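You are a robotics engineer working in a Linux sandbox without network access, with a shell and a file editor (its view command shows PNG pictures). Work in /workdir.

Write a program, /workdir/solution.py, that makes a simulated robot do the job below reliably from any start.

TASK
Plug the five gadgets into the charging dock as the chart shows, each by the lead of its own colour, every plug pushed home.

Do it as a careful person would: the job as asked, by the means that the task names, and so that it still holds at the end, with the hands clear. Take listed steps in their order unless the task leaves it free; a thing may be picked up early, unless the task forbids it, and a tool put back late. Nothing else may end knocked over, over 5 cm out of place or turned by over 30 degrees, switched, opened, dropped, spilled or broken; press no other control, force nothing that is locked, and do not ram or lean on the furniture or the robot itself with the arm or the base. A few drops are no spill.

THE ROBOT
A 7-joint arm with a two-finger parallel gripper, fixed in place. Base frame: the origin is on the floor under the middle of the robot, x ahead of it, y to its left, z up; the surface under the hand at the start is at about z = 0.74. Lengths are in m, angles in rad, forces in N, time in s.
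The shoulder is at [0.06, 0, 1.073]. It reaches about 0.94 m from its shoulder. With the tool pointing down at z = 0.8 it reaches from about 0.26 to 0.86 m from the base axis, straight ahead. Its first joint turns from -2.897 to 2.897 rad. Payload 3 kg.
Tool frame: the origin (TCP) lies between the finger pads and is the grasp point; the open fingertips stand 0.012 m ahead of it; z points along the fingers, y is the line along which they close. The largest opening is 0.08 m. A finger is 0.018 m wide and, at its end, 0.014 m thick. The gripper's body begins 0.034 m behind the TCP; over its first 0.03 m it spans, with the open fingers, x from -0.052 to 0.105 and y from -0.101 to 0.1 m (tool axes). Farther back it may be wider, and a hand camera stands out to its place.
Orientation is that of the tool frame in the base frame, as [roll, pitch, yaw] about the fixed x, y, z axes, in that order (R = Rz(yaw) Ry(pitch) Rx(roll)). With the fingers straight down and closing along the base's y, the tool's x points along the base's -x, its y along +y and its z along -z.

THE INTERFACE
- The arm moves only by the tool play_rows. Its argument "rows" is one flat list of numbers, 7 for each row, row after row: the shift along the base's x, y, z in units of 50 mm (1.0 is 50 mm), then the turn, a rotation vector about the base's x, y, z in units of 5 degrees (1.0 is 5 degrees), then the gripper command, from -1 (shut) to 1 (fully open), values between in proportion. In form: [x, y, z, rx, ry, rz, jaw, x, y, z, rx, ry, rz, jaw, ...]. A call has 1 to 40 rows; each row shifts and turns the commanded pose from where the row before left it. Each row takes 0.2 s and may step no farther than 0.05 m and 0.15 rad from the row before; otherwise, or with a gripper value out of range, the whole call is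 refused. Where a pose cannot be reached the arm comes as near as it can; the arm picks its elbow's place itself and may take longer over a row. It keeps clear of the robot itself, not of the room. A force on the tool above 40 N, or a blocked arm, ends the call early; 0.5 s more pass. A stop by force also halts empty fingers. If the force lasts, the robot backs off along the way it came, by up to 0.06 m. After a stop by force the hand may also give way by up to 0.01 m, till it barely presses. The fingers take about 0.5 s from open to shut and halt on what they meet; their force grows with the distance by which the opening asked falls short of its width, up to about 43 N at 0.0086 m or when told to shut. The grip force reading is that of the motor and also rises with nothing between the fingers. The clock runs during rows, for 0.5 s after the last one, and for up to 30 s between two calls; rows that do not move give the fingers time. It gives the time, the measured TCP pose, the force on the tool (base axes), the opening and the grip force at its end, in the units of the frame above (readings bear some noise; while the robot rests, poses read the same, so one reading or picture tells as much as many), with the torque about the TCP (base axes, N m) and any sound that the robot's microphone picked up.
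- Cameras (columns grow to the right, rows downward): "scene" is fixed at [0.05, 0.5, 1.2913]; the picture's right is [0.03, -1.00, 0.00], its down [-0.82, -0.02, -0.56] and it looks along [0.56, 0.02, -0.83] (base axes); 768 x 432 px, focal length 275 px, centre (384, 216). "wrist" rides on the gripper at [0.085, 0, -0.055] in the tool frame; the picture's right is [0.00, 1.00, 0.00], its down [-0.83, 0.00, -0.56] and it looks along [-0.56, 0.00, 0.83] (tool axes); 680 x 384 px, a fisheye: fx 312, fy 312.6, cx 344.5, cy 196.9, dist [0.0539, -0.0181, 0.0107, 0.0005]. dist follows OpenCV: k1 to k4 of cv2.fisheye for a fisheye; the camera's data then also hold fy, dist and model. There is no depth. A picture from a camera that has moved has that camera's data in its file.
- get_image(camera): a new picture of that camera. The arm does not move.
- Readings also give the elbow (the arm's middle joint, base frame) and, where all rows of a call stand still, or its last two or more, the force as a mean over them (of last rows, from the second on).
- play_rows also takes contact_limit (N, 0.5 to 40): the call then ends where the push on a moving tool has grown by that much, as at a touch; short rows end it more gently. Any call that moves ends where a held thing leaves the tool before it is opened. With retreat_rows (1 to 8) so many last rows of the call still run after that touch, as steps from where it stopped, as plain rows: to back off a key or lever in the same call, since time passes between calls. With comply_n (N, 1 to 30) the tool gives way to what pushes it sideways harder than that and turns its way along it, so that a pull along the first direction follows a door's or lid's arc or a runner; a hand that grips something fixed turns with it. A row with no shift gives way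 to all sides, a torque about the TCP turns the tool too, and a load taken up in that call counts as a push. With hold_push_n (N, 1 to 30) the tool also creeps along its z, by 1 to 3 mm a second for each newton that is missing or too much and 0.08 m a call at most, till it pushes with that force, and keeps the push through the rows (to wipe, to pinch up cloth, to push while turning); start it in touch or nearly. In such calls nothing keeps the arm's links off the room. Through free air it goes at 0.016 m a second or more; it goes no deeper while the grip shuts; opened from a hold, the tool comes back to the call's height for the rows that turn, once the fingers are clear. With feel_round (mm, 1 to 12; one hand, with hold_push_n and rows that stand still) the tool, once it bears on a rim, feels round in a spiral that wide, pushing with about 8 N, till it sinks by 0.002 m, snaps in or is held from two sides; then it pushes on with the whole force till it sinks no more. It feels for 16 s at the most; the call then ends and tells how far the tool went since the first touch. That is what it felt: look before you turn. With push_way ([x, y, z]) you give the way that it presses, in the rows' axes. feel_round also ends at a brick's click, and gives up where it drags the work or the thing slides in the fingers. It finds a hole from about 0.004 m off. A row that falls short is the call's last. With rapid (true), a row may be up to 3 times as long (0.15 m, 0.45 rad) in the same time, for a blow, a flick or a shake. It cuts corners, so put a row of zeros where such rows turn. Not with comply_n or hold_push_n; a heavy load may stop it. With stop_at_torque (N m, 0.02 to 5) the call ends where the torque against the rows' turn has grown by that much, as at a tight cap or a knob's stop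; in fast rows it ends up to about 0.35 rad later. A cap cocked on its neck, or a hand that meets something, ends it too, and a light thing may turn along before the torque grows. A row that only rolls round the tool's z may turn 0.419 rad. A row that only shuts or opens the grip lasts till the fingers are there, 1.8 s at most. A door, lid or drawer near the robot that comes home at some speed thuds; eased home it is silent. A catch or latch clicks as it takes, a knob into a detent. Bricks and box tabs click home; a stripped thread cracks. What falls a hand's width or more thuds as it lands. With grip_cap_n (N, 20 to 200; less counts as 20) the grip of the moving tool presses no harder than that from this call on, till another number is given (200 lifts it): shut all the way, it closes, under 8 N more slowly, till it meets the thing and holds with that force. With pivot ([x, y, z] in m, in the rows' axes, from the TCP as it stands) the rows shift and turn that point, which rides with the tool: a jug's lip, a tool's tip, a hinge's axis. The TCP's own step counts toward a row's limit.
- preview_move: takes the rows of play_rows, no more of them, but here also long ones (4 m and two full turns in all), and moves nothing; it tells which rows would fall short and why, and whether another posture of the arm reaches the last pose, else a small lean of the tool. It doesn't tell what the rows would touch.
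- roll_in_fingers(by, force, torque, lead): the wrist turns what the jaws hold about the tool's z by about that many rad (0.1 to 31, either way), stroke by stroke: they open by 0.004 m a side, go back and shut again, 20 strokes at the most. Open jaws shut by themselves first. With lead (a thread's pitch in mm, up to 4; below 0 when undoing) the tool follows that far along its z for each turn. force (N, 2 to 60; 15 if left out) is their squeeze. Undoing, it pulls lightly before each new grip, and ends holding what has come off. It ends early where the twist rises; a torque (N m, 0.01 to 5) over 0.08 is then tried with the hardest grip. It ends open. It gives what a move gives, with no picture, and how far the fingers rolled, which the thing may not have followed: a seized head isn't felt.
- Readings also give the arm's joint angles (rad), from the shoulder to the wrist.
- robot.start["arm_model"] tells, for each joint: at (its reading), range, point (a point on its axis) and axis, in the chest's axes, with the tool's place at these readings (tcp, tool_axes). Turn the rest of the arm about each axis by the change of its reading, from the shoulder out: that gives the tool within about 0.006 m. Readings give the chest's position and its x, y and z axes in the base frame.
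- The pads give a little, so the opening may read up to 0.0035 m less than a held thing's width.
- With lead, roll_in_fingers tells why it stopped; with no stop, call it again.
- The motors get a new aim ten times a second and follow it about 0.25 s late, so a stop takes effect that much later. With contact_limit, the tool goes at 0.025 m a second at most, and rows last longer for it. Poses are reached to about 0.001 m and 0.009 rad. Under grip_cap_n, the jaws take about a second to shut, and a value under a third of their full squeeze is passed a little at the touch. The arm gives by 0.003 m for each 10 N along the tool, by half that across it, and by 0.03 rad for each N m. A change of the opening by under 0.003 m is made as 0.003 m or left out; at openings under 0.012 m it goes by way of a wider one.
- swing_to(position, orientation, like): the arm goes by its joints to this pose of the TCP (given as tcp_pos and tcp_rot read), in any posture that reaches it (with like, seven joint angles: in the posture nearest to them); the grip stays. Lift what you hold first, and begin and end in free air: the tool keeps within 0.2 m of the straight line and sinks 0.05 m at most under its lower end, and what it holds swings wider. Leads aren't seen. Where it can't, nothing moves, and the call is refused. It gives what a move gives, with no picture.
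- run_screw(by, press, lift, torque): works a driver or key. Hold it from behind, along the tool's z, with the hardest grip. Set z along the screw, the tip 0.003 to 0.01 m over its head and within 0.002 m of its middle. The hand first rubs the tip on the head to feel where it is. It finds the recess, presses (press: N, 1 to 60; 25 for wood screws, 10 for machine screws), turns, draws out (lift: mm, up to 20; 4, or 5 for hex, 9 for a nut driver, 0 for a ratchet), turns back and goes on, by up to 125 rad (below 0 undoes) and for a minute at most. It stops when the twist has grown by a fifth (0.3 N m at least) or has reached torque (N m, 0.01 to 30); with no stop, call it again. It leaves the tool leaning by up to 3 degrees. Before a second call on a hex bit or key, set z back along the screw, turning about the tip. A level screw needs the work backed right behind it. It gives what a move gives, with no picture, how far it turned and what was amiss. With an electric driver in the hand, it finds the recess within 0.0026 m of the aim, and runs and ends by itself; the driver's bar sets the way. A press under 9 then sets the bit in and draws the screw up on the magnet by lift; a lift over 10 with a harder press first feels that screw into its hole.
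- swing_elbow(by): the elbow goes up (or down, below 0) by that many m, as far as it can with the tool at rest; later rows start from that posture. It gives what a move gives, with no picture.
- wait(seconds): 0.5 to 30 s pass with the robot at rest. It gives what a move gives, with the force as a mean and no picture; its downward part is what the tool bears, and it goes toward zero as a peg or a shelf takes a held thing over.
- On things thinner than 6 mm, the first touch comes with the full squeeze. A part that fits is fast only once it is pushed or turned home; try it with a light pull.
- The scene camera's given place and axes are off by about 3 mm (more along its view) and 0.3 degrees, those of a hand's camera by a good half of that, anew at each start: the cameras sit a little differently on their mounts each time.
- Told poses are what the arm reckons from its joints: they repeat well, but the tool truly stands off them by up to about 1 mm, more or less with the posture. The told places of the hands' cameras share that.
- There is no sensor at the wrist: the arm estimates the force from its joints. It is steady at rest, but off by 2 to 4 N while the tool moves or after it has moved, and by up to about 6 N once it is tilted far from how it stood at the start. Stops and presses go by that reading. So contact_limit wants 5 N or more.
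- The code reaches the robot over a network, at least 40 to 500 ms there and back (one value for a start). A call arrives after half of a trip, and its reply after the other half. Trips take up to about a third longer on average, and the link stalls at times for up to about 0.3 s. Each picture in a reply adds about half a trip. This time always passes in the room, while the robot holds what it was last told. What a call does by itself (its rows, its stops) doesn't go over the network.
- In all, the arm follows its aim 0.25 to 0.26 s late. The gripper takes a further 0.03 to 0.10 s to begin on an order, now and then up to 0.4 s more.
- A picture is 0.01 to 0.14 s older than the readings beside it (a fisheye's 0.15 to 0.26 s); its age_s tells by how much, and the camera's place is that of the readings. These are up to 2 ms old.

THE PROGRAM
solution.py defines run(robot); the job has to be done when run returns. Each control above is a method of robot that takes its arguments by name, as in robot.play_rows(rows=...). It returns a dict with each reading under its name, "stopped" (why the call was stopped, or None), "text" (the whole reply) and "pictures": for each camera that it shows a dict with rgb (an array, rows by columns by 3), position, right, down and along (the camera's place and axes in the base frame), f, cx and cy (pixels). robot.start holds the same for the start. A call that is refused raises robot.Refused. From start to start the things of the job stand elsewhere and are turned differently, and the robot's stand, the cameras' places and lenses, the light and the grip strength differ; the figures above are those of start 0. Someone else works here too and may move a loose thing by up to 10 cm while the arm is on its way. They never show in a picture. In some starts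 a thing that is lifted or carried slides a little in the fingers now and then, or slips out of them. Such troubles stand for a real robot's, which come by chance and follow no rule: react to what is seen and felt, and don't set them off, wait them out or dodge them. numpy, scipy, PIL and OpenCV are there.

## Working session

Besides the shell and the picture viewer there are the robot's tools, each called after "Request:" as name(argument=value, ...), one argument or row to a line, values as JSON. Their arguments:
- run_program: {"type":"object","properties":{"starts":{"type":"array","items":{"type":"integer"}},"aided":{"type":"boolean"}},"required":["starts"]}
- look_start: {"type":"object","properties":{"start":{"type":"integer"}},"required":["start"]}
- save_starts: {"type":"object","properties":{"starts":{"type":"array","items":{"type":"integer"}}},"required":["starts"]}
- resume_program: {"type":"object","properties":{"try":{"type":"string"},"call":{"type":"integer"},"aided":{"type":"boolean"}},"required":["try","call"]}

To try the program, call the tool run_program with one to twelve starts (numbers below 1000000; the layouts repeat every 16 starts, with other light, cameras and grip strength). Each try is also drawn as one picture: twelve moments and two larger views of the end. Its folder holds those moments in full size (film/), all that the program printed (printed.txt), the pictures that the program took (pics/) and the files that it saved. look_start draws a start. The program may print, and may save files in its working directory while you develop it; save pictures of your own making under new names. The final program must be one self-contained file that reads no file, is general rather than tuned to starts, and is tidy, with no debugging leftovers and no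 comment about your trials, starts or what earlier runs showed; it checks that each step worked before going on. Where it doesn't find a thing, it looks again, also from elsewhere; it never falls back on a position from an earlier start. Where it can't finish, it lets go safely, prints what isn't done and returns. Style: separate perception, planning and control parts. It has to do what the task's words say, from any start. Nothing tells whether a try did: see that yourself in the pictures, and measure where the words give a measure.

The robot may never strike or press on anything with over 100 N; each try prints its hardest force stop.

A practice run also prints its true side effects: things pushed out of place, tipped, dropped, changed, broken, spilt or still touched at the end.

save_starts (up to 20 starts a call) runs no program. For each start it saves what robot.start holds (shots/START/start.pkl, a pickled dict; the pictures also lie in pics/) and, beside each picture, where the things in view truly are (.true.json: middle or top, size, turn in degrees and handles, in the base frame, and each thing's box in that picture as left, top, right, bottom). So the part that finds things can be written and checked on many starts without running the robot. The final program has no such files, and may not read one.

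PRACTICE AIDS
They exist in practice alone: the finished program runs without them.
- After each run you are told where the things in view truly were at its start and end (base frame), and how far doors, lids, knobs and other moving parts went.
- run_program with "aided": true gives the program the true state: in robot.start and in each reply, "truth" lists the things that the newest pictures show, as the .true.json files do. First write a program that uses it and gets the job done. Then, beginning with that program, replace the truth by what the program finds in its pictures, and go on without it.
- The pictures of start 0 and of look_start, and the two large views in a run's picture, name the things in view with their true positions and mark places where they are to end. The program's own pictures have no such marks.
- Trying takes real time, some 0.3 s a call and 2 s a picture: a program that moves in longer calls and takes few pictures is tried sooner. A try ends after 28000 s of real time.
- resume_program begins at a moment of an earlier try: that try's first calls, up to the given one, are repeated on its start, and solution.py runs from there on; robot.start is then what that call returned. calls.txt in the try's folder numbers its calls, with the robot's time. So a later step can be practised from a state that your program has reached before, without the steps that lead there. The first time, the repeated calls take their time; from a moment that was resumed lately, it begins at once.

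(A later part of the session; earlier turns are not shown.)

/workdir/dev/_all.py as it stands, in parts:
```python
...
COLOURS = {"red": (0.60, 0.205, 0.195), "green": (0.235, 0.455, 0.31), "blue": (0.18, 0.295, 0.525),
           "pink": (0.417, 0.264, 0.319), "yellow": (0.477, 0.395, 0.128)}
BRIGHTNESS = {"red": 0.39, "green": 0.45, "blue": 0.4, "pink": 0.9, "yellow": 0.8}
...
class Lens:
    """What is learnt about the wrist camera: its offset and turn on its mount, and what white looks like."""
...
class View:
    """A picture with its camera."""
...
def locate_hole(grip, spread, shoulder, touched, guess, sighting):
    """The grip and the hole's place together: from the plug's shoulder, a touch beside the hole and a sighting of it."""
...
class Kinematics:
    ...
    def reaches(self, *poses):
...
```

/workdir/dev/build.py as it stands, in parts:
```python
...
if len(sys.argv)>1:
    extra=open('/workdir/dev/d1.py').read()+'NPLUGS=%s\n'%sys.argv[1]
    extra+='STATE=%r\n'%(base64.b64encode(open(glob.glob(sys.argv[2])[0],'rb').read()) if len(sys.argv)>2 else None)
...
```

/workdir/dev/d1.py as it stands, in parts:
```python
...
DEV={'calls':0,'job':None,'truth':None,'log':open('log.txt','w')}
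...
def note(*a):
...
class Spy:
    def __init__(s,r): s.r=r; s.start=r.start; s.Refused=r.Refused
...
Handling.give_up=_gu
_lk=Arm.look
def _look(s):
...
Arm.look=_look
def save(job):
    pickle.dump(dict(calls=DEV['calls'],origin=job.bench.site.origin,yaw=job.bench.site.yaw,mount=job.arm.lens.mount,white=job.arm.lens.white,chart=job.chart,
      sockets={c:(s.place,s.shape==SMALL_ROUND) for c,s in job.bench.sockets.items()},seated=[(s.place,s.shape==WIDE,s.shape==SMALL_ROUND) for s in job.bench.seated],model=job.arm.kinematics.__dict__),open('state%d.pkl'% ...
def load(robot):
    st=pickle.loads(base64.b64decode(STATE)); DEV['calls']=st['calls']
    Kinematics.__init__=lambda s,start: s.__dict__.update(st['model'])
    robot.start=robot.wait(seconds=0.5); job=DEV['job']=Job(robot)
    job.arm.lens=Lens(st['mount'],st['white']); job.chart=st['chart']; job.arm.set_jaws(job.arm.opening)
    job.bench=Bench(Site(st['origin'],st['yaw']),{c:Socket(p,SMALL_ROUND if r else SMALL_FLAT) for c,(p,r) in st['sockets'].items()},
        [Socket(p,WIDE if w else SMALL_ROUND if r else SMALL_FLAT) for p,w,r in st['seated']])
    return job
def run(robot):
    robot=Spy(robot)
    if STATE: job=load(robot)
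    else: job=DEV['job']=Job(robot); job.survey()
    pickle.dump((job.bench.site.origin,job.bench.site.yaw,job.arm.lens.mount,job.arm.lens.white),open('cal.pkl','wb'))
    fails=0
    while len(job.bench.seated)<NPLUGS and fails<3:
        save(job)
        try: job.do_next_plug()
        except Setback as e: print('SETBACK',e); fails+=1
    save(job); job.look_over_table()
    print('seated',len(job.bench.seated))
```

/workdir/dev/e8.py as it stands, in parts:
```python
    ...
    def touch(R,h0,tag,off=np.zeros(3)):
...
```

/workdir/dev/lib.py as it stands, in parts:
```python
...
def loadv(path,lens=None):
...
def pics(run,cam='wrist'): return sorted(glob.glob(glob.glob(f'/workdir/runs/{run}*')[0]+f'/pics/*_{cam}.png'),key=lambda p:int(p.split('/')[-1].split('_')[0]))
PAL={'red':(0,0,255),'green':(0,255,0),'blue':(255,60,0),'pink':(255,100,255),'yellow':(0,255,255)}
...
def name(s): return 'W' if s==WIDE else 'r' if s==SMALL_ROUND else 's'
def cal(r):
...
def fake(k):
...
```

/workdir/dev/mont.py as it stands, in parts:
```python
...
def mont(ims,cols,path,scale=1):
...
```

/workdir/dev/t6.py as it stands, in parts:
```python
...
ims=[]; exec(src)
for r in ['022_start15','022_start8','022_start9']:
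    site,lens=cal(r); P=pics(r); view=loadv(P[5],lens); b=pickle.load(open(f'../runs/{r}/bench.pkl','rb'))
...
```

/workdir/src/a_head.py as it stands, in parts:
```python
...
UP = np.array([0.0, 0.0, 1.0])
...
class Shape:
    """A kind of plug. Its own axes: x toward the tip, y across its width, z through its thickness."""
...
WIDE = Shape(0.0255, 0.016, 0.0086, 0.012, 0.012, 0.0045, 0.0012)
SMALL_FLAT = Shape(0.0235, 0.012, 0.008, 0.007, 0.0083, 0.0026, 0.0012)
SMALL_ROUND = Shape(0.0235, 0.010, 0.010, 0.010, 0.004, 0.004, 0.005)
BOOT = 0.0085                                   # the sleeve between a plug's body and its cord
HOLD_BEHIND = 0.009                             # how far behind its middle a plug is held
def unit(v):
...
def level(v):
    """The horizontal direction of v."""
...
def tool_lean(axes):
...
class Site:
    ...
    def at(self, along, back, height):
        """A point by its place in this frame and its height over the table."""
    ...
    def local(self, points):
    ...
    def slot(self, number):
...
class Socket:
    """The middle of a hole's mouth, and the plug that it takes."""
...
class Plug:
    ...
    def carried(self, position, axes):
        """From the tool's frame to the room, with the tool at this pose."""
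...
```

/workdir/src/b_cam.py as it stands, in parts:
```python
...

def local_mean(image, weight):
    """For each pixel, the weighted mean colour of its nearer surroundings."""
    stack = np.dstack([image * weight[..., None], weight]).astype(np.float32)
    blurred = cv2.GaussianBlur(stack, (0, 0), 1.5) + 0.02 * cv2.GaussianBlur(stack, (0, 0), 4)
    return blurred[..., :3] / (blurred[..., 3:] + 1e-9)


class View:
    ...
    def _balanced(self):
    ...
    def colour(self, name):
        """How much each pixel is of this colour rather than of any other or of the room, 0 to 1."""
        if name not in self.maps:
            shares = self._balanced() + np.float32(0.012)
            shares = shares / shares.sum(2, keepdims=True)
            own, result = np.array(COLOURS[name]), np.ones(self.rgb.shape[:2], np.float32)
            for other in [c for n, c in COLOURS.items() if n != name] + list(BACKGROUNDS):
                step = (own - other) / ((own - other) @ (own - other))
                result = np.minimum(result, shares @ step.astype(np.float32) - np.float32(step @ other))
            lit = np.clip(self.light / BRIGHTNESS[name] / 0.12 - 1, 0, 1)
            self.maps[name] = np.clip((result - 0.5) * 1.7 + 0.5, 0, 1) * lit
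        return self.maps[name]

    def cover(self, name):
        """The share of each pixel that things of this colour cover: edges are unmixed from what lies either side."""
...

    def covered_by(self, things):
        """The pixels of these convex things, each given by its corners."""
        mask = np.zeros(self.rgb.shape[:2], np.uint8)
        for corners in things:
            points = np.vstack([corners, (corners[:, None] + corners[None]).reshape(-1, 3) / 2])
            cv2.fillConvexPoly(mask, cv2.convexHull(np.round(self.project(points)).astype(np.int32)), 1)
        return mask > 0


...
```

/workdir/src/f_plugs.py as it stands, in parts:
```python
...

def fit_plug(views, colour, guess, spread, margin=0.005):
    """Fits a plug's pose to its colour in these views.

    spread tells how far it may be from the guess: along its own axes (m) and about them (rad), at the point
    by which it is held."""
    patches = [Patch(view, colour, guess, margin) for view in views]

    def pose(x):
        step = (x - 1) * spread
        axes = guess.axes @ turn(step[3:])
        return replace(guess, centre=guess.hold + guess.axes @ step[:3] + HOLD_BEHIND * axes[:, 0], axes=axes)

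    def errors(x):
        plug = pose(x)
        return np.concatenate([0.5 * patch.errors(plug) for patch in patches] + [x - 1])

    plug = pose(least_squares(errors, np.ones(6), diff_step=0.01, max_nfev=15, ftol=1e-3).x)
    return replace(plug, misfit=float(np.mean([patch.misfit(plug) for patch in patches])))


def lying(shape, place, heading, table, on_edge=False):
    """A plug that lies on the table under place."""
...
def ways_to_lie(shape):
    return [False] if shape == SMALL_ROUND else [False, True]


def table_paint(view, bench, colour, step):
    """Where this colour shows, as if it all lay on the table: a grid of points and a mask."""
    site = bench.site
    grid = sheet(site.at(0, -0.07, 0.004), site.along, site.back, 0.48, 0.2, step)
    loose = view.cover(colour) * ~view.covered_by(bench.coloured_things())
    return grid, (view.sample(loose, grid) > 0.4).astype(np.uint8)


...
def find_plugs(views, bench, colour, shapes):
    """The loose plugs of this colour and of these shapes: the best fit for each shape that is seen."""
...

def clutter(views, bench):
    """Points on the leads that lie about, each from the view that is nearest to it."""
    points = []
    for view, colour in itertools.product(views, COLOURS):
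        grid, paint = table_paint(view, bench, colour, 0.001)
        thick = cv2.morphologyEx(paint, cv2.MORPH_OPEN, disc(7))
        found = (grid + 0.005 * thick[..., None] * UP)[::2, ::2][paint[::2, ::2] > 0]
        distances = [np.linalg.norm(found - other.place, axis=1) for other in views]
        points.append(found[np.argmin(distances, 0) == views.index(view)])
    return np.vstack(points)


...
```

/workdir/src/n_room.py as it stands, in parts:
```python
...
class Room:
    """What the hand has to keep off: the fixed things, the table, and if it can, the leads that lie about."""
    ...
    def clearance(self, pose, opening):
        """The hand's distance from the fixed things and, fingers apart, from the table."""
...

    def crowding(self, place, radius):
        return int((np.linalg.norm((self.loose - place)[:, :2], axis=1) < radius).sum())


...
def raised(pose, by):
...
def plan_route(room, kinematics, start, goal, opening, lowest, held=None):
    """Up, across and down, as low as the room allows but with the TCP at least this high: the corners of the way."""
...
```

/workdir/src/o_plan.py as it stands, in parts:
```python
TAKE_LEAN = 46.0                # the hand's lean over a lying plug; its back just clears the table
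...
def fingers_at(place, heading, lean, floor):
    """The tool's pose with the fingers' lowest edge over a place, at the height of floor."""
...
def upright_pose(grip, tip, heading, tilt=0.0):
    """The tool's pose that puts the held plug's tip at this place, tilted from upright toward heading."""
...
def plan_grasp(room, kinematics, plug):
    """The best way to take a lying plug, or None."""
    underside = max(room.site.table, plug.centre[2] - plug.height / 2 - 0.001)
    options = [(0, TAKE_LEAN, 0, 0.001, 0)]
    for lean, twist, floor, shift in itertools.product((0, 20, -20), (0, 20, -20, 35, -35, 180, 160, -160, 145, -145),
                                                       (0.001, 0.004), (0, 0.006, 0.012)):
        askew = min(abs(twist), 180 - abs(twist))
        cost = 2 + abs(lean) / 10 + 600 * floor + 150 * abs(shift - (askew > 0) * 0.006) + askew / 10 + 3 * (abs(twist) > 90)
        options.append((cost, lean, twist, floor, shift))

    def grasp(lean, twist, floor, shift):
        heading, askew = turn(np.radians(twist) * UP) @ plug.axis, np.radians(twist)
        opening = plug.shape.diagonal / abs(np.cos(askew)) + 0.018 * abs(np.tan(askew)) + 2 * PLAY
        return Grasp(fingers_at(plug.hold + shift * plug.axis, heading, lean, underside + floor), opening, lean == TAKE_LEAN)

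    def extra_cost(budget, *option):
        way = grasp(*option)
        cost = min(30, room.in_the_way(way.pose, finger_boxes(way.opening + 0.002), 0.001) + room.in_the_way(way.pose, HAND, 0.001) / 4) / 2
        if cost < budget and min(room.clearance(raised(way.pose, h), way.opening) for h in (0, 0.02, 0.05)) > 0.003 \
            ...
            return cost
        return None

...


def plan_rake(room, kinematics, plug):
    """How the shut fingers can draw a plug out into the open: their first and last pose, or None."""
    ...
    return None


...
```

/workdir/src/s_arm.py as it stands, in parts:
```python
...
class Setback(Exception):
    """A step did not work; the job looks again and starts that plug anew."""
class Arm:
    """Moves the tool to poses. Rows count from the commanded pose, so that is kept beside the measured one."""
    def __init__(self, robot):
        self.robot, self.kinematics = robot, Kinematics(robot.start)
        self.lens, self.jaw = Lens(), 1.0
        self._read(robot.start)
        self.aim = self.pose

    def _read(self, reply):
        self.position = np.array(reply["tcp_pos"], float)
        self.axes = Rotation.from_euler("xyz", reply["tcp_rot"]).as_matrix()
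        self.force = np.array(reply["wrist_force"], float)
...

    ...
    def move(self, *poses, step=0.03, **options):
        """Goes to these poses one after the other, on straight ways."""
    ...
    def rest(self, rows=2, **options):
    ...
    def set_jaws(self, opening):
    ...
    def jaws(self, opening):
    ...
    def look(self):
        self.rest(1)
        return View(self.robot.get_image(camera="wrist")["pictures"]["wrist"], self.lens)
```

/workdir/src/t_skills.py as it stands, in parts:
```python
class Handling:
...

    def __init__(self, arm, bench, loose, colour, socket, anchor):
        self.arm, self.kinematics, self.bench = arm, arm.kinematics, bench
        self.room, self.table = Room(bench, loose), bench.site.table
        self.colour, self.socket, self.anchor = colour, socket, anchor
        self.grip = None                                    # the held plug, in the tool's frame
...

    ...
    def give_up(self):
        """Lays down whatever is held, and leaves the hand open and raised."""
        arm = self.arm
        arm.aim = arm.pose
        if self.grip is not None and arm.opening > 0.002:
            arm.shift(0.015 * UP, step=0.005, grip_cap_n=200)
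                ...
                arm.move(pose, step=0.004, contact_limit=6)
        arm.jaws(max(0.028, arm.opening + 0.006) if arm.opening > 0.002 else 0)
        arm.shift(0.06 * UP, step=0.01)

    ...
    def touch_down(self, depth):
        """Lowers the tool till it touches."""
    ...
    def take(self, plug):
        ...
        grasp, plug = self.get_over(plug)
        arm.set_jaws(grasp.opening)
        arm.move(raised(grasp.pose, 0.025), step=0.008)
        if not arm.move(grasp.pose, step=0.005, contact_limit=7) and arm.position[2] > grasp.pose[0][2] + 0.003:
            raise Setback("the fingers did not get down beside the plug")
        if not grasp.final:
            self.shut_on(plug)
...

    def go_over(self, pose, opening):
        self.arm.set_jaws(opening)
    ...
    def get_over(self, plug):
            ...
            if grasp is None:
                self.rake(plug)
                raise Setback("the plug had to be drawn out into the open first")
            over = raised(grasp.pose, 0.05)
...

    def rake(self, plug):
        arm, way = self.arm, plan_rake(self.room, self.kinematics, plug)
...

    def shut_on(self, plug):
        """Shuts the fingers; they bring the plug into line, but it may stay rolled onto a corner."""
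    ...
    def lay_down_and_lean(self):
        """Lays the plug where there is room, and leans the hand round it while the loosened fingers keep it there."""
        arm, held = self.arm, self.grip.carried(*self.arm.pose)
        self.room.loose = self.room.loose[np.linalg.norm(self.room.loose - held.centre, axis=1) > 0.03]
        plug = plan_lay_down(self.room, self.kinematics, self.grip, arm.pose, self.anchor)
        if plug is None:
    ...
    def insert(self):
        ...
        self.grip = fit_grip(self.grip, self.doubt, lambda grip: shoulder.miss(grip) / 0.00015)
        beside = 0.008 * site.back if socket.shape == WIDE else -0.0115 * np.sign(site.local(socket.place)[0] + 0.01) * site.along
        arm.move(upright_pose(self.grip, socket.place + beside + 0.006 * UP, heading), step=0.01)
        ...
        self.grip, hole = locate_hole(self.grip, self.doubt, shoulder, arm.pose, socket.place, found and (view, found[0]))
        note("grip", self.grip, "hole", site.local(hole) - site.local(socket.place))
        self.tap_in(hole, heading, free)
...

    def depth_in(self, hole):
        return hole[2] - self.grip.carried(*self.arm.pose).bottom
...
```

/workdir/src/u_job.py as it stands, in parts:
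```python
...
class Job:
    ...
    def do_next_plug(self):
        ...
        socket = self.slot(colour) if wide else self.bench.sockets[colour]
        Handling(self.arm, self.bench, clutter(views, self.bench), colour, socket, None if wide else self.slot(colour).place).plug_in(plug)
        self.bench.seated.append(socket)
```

```bash
cd /workdir; python3 - <<'EOF'
p='/workdir/src/s_arm.py'; s=open(p).read()
s=s.replace('''        self.lens, self.jaw = Lens(), 1.0
        self._read(robot.start)
        self.aim = self.pose
''','''        self.lens, self.jaw, self.reading_error = Lens(), 1.0, np.zeros(3)
        self._read(robot.start)
        self.aim = self.pose
        camera = View(robot.start["pictures"]["wrist"])
        self.camera = ((camera.told_place - self.position) @ self.axes, camera.told_axes @ self.axes)
''')
s=s.replace('''np.array(reply["tcp_pos"], float)
''','''np.array(reply["tcp_pos"], float) - self.reading_error
''')
s=s.replace('''        self.rest(1)
        return View(self.robot.get_image(camera="wrist")["pictures"]["wrist"], self.lens)
''','''        """Takes a picture at rest. The camera's told pose is steadier than the tool's, so it corrects that."""
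        self.rest(1)
        view = View(self.robot.get_image(camera="wrist")["pictures"]["wrist"], self.lens)
        self.axes = view.told_axes.T @ self.camera[1]
        position = view.told_place - self.axes @ self.camera[0]
        self.reading_error, self.position = self.reading_error + self.position - position, position
        return view
''')
open(p,'w').write(s)

p='/workdir/src/a_head.py'; s=open(p).read()
s=s.replace('''BOOT = 0.0085 ''','''CORD = Shape(0.018, 0.0035, 0.0035, 0.0, 0.0035, 0.0035, 0.00175)      # a piece of cord, to be taken like a plug
LEAD_LENGTH = 0.38
BOOT = 0.0085 ''')
open(p,'w').write(s)

p='/workdir/src/f_plugs.py'; s=open(p).read()
s=s.replace('''def clutter(''','''def follow_cord(views, bench, colour, plug):
    """Pieces of the cord that lie on the table, from this plug on, each with its distance along the cord."""
    views = sorted(views, key=lambda view: np.linalg.norm(view.place - plug.centre))
    points, second = (grid[paint > 0] for grid, paint in (table_paint(view, bench, colour, 0.001) for view in views[:2]))
    place, way, distance, pieces = plug.centre - 0.016 * plug.axis, -level(plug.axis), 0.016, []
    while distance < 0.22:
        offsets = (points - place) * (1, 1, 0)
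        lengths = np.linalg.norm(offsets, axis=1)
        ahead = offsets[(lengths > 0.005) & (lengths < 0.014) & (offsets @ way > 0.7 * lengths)]
        if len(ahead) < 4:
            break
        step = ahead.mean(0)
        place, way, distance = place + step, unit(step), distance + np.linalg.norm(step)
        if np.linalg.norm((second - place)[:, :2], axis=1).min(initial=1.0) < 0.005:
            pieces.append((lying(CORD, place - HOLD_BEHIND * way, -way, bench.site.table), distance))
    return pieces


def clutter(''')
s=s.replace("return [False] if shape == SMALL_ROUND else [False, True]","return [False] if shape.width == shape.thickness else [False, True]")
open(p,'w').write(s)

p='/workdir/src/o_plan.py'; s=open(p).read()
s=s.replace('''    options = [(0, TAKE_LEAN, 0, 0.001, 0)]
    for lean, twist, floor, shift in itertools.product((0, 20, -20), (0, 20, -20, 35, -35, 180, 160, -160, 145, -145),
                                                       (0.001, 0.004), (0, 0.006, 0.012)):
''','''    if plug.shape == CORD:
        options, floors, shifts = [], (0.0,), (0.0,)
    else:
        options, floors, shifts = [(0, TAKE_LEAN, 0, 0.001, 0)], (0.001, 0.004), (0, 0.006, 0.012)
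    for lean, twist, floor, shift in itertools.product((0, 20, -20), (0, 20, -20, 35, -35, 180, 160, -160, 145, -145), floors, shifts):
''')
s=s.replace('''def plan_rake(''','''def plan_tow(room, kinematics, plug, cord, anchor):
    """How to draw a plug into the open by its cord: the grasp on the cord and where to take it, or None."""
    site = room.site
    for piece, distance in cord[1:]:
        room.overlook(piece.hold, 0.012)
        if grasp := plan_grasp(room, kinematics, piece):
            break
    else:
        return None
    options = []
    for along, back in itertools.product(np.arange(-0.26, 0.27, 0.02), (-0.15, -0.17, -0.19)):
        place = site.at(along, back, 0)
        to_plug = (plug.centre - place) * (1, 1, 0)
        if anchor is None or np.linalg.norm((place - anchor)[:2]) < LEAD_LENGTH - 0.08 - distance:
            towed = place + min(distance, np.linalg.norm(to_plug)) * unit(to_plug)
            options.append((max(site.local(towed)[1], -0.13) + 0.1 * np.linalg.norm(to_plug), place, unit(to_plug)))
    for _, place, way in sorted(options, key=lambda option: option[0]):
        pose = fingers_at(place, way * np.sign(way @ grasp.pose[1][:, 0]), 0, site.table + 0.004)
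        if room.clearance(pose, 0.02) > 0.005 and kinematics.reaches(pose):
            return grasp, pose
    return None


def plan_rake(''')
open(p,'w').write(s)

p='/workdir/src/n_room.py'; s=open(p).read()
s=s.replace('''    def crowding(''','''    def overlook(self, place, radius):
        """Forgets the bits of lead round a place: they are what is being taken."""
        self.loose = self.loose[np.linalg.norm(self.loose - place, axis=1) > radius]

    def crowding(''')
open(p,'w').write(s)

p='/workdir/src/t_skills.py'; s=open(p).read()
s=s.replace('''    def __init__(self, arm, bench, loose, colour, socket, anchor):
        self.arm, self.kinematics, self.bench = arm, arm.kinematics, bench
        self.room, self.table = Room(bench, loose), bench.site.table
''','''    def __init__(self, arm, bench, views, colour, socket, anchor):
        self.arm, self.kinematics, self.bench, self.views = arm, arm.kinematics, bench, views
        self.room, self.table = Room(bench, clutter(views, bench)), bench.site.table
''')
s=s.replace('''        arm.set_jaws(grasp.opening)
        arm.move(raised(grasp.pose, 0.025), step=0.008)
        if not arm.move(grasp.pose, step=0.005, contact_limit=7) and arm.position[2] > grasp.pose[0][2] + 0.003:
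            raise Setback("the fingers did not get down beside the plug")
        if not grasp.final:''','''        self.come_down(grasp)
        if not grasp.final:''')
s=s.replace('''    def go_over(self''','''    def come_down(self, grasp):
        arm = self.arm
        arm.set_jaws(grasp.opening)
        arm.move(raised(grasp.pose, 0.025), step=0.008)
        if not arm.move(grasp.pose, step=0.005, contact_limit=7) and arm.position[2] > grasp.pose[0][2] + 0.003:
            raise Setback("the fingers did not get down to the table")

    def go_over(self''')
s=s.replace('''                self.rake(plug)
''','''                self.draw_out(plug)
''')
a=s.index('    def rake('); b=s.index('    def shut_on')
s=s[:a]+'''    def draw_out(self, plug):
        """Gets a plug out of a corner: by its cord, or else with the fingertips."""
        arm, cord = self.arm, follow_cord(self.views, self.bench, self.colour, plug)
        if tow := plan_tow(self.room, self.kinematics, plug, cord, self.anchor):
            grasp, goal = tow
            note("tow", self.bench.site.local(grasp.pose[0]), self.bench.site.local(goal[0]), len(cord))
            self.go_over(grasp.pose, grasp.opening)
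            self.come_down(grasp)
            arm.jaws(0)
            note("cord", arm.opening)
            route = plan_route(self.room, self.kinematics, arm.aim, goal, 0.004, 0.035)
            if route and arm.opening > 0.001:
                arm.move(*route, contact_limit=8)
        elif rake := plan_rake(self.room, self.kinematics, plug):
            self.go_over(rake[0], 0)
            arm.move(rake[0], step=0.005, contact_limit=5)
            note("rake", arm.position - rake[0][0])
            arm.shift(rake[1][0] - rake[0][0], step=0.005, contact_limit=15)
        else:
            raise Setback("the hand has no room round the plug")

'''+s[b:]
s=s.replace('''        arm, held = self.arm, self.grip.carried(*self.arm.pose)
        self.room.loose = self.room.loose[np.linalg.norm(self.room.loose - held.centre, axis=1) > 0.03]
''','''        arm = self.arm
        self.room.overlook(self.grip.carried(*arm.pose).centre, 0.03)
''')
a=s.index('        beside = 0.008'); b=s.index('        note("grip", self.grip, "hole"')
s=s[:a]+'''        touched, free = self.touch_beside(heading)
        self.grip, hole = locate_hole(self.grip, self.doubt, shoulder, touched, socket.place, found and (view, found[0]))
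'''+s[b:]
s=s.replace('''    def depth_in(''','''    def touch_beside(self, heading):
        """Touches the top next to the hole, on its other side if something lies there. Gives the pose, and the force when free."""
        arm, site, place, touches = self.arm, self.bench.site, self.socket.place, []
        beside = 0.008 * site.back if self.socket.shape == WIDE else -0.0115 * np.sign(site.local(place)[0] + 0.01) * site.along
        for side in (1, -1, 0.9):
            arm.move(upright_pose(self.grip, place + side * beside + 0.007 * UP, heading), step=0.01)
            free = arm.force[2]
            self.touch_down(0.013)
            touches.append((-self.depth_in(place), arm.pose, free))
            note("touch", touches[-1][0], arm.force[2] - free)
            if touches[-1][0] < 0.0012:
                break
            arm.shift(0.004 * UP)
        return min(touches, key=lambda touch: touch[0])[1:]

    def depth_in(''')
s=s.replace('''        arm.jaws(max(0.028, arm.opening + 0.006) if arm.opening > 0.002 else 0)
''','''        arm.jaws(max(0.024, arm.opening + 0.006))
''')
open(p,'w').write(s)
p='/workdir/src/u_job.py'; s=open(p).read()
s=s.replace("clutter(views, self.bench), colour","views, colour")
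open(p,'w').write(s)

p='/workdir/dev/d1.py'; s=open(p).read()
a=s.index('_lk=Arm.look'); b=s.index('def save(job)')
s=s[:a]+s[b:]
s=s.replace("robot.start=robot.wait(seconds=0.5); job=DEV['job']=Job(robot)","""robot.start=robot.wait(seconds=0.5); robot.start['pictures']=robot.get_image(camera='wrist')['pictures']; job=DEV['job']=Job(robot)
    job.arm.camera=st.get('camera',job.arm.camera)""").replace("chart=job.chart,","chart=job.chart,camera=job.arm.camera,")
s=s.replace("print('SETBACK',e); fails+=1","print('SETBACK',e); fails+=('first' not in str(e))+0.2")
open(p,'w').write(s)
EOF
ls runs/031*/*.pkl; cd dev; cat > t12.py <<'EOF'
from lib import *
import time
site,lens=cal('031*'); P=pics('031')
g=lambda n: loadv([p for p in P if n in p.split('/')[-1]][0],lens)
b,kin=fake(0); b.site=site; b.seated=[Socket(site.slot(k),WIDE) for k in (1,3,5)]+[b.sockets['green'],b.sockets['blue']]
V=[g('388'),g('392')]
for c,sh in (('pink',SMALL_FLAT),('red',SMALL_ROUND),('red',WIDE)):
    pl=find_plugs(V,b,c,[sh] if c=='pink' else [WIDE,SMALL_ROUND])[sh]; cord=follow_cord(V,b,c,pl); room=Room(b,clutter(V,b))
    t=time.time(); gr=plan_grasp(room,kin,pl); print(c,site.local(pl.centre),gr and gr.final,len(cord),time.time()-t)
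    t=time.time(); tw=plan_tow(room,kin,pl,cord,site.slot(5) if c=='pink' else None); print(site.local(tw[0].pose[0]),tool_lean(tw[0].pose[1]),site.local(tw[1][0]),time.time()-t)
EOF
python3 t12.py
```

```text
runs/031_start0/cal.pkl
runs/031_start0/state200.pkl
runs/031_start0/state293.pkl
runs/031_start0/state343.pkl
runs/031_start0/state354.pkl
runs/031_start0/state364.pkl
runs/031_start0/state374.pkl
pink [-0.1493  0.0145  0.004 ] None 22 3.26689076423645
[-0.0658 -0.0688  0.012 ] 0.0 [ 0.12  -0.17   0.016] 3.721992254257202
red [-0.1991  0.0286  0.005 ] None 0 1.955491304397583Traceback (most recent call last):
  File "/workdir/dev/t12.py", line 10, in <module>
    t=time.time(); tw=plan_tow(room,kin,pl,cord,site.slot(5) if c=='pink' else None); print(site.local(tw[0].pose[0]),tool_lean(tw[0].pose[1]),site.local(tw[1][0]),time.time()-t)
                                                                                                       ~~^^^
TypeError: 'NoneType' object is not subscriptable
```

```bash
cd /workdir/dev; cat > t13.py <<'EOF'
from lib import *
site,lens=cal('031*'); P=pics('031')
g=lambda n: loadv([p for p in P if n in p.split('/')[-1]][0],lens)
b,kin=fake(0); b.site=site; b.seated=[Socket(site.slot(k),WIDE) for k in (1,3,5)]+[b.sockets['green'],b.sockets['blue']]
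V=[g('388'),g('392')]
ims=[]
for c in ('red','pink','yellow'):
  for v in V:
    ims.append(np.repeat(table_paint(v,b,c,0.001)[1][60:,80:780,None]*255,3,2))
mont(ims,2,'a.png')
print({name(k):(site.local(p.centre),p.axis,p.misfit) for k,p in find_plugs(V,b,'red',[WIDE,SMALL_ROUND]).items()})
EOF
python3 t13.py
```

```text
{'W': (array([-0.2105, -0.0114,  0.0042]), array([ 0.4999, -0.8661,  0.0001]), 0.05934523865013936), 'r': (array([-0.1991,  0.0286,  0.005 ]), array([ 0.4923, -0.8704,  0.0048]), 0.037297775260084653)}
```

View /workdir/dev/a.png

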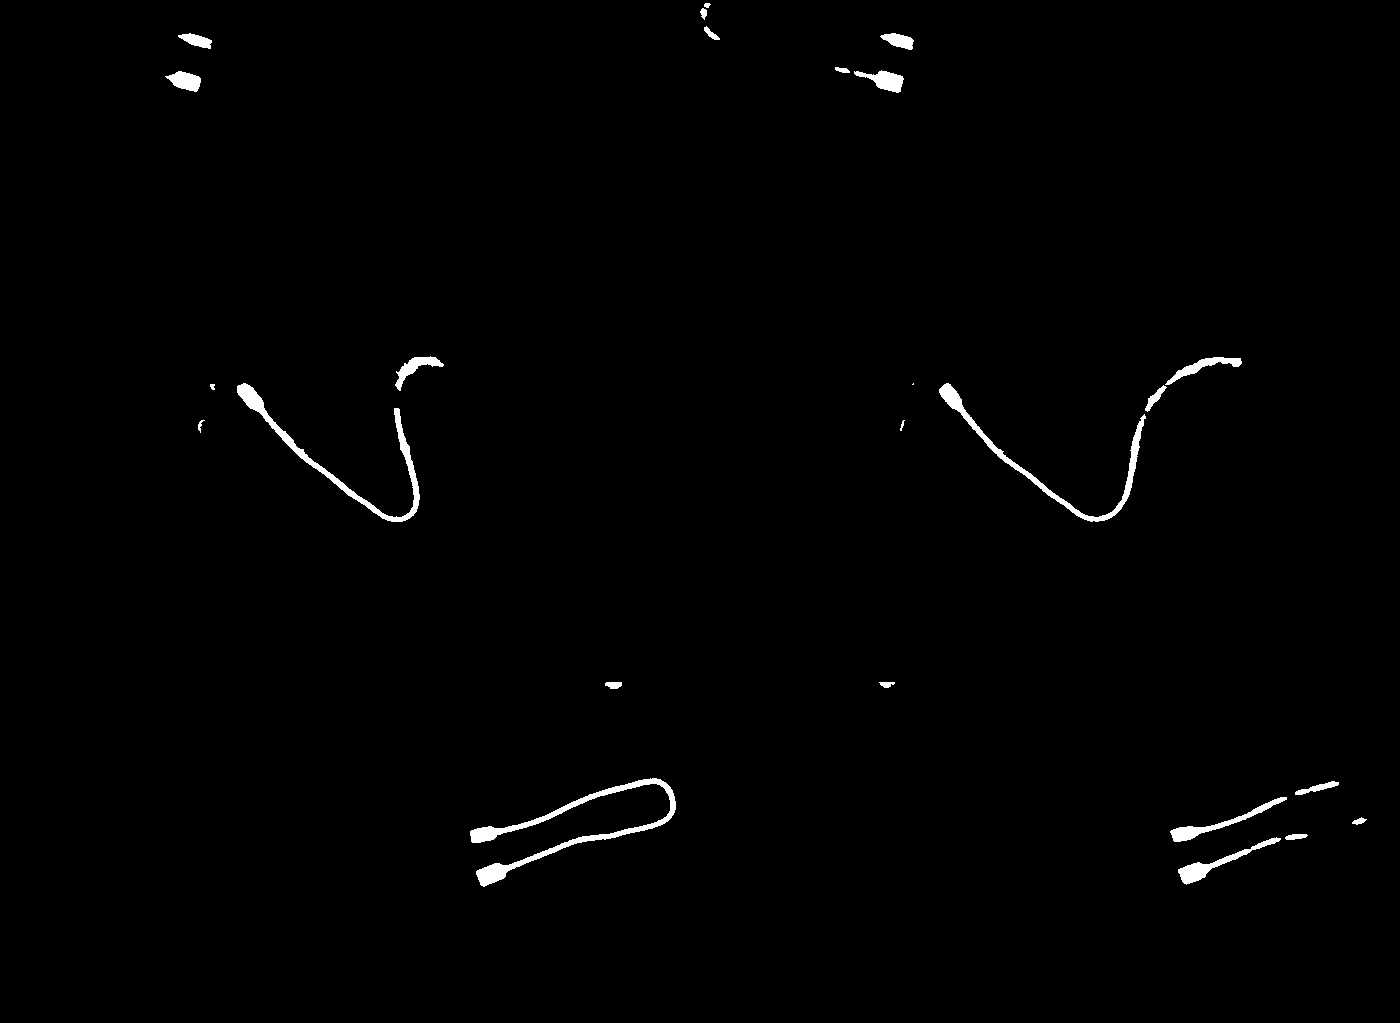

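```bash
cd /workdir; python3 - <<'EOF'
p='/workdir/src/b_cam.py'; s=open(p).read()
s=s.replace('''    def covered_by(''','''    def thin(self, name):
        """Where a line of this colour runs that is too thin to show its colour in full."""
        if ("thin", name) not in self.maps:
            own, around = (shares_of(image) for image in (self._balanced(), cv2.medianBlur(self.rgb, 13) / self.lens.white))
            ways = [np.array(colour) - around for colour in COLOURS.values()]
            sizes = np.array([np.linalg.norm(way, axis=2) + 1e-6 for way in ways])
            gone = np.array([((own - around) * way).sum(2) for way in ways]) / sizes
            for k, colour in enumerate(COLOURS):
                plain = (gone[k] > 0.3 * sizes[k]) & (sizes[k] > 0.08) & (self.light > 0.25 * BRIGHTNESS[colour])
                self.maps["thin", colour] = plain & (gone[k] > 0.9 * np.linalg.norm(own - around, axis=2))
        return self.maps["thin", name]

    def covered_by(''')
s=s.replace('''            shares = self._balanced() + np.float32(0.012)
            shares = shares / shares.sum(2, keepdims=True)
''','''            shares = shares_of(self._balanced())
''').replace('''def local_mean(''','''def shares_of(image):
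    lifted = image + np.float32(0.012)
    return lifted / lifted.sum(2, keepdims=True)


def local_mean(''')
open(p,'w').write(s)
p='/workdir/src/f_plugs.py'; s=open(p).read()
s=s.replace("loose = view.cover(colour) * ~view","loose = np.maximum(view.cover(colour), view.thin(colour)) * ~view")
open(p,'w').write(s)
EOF
cd dev; cat > t13.py <<'EOF'
from lib import *
ims=[]
for r,ks in (('031_start0',(-10,-9)),('022_start9',(-1,-2)),('022_start8',(-1,-2))):
  site,lens=cal(r); P=pics(r)
  for k in ks:
    v=loadv(P[k],lens); o=np.repeat((v.light*60)[...,None],3,2)
    for c,col in PAL.items(): o[v.thin(c)]=col
    ims.append(o.clip(0,255).astype(np.uint8))
mont(ims,2,'a.png')
EOF
python3 t13.py; python3 t12.py
```

```text
pink [-0.1492  0.0144  0.004 ] None 22 1.7474372386932373
[-0.0658 -0.0688  0.012 ] 0.0 [ 0.12  -0.17   0.016] 2.719745635986328
red [-0.1991  0.0287  0.0049] None 17 1.5666372776031494
[-0.3968  0.0606  0.0144] 20.0 [ 0.26  -0.19   0.016] 2.704756736755371
red [-0.2106 -0.0114  0.0042] False 20 0.15118789672851562
[-0.24   -0.0038  0.0144] 20.0 [-0.22  -0.17   0.016] 0.0364682674407959
```

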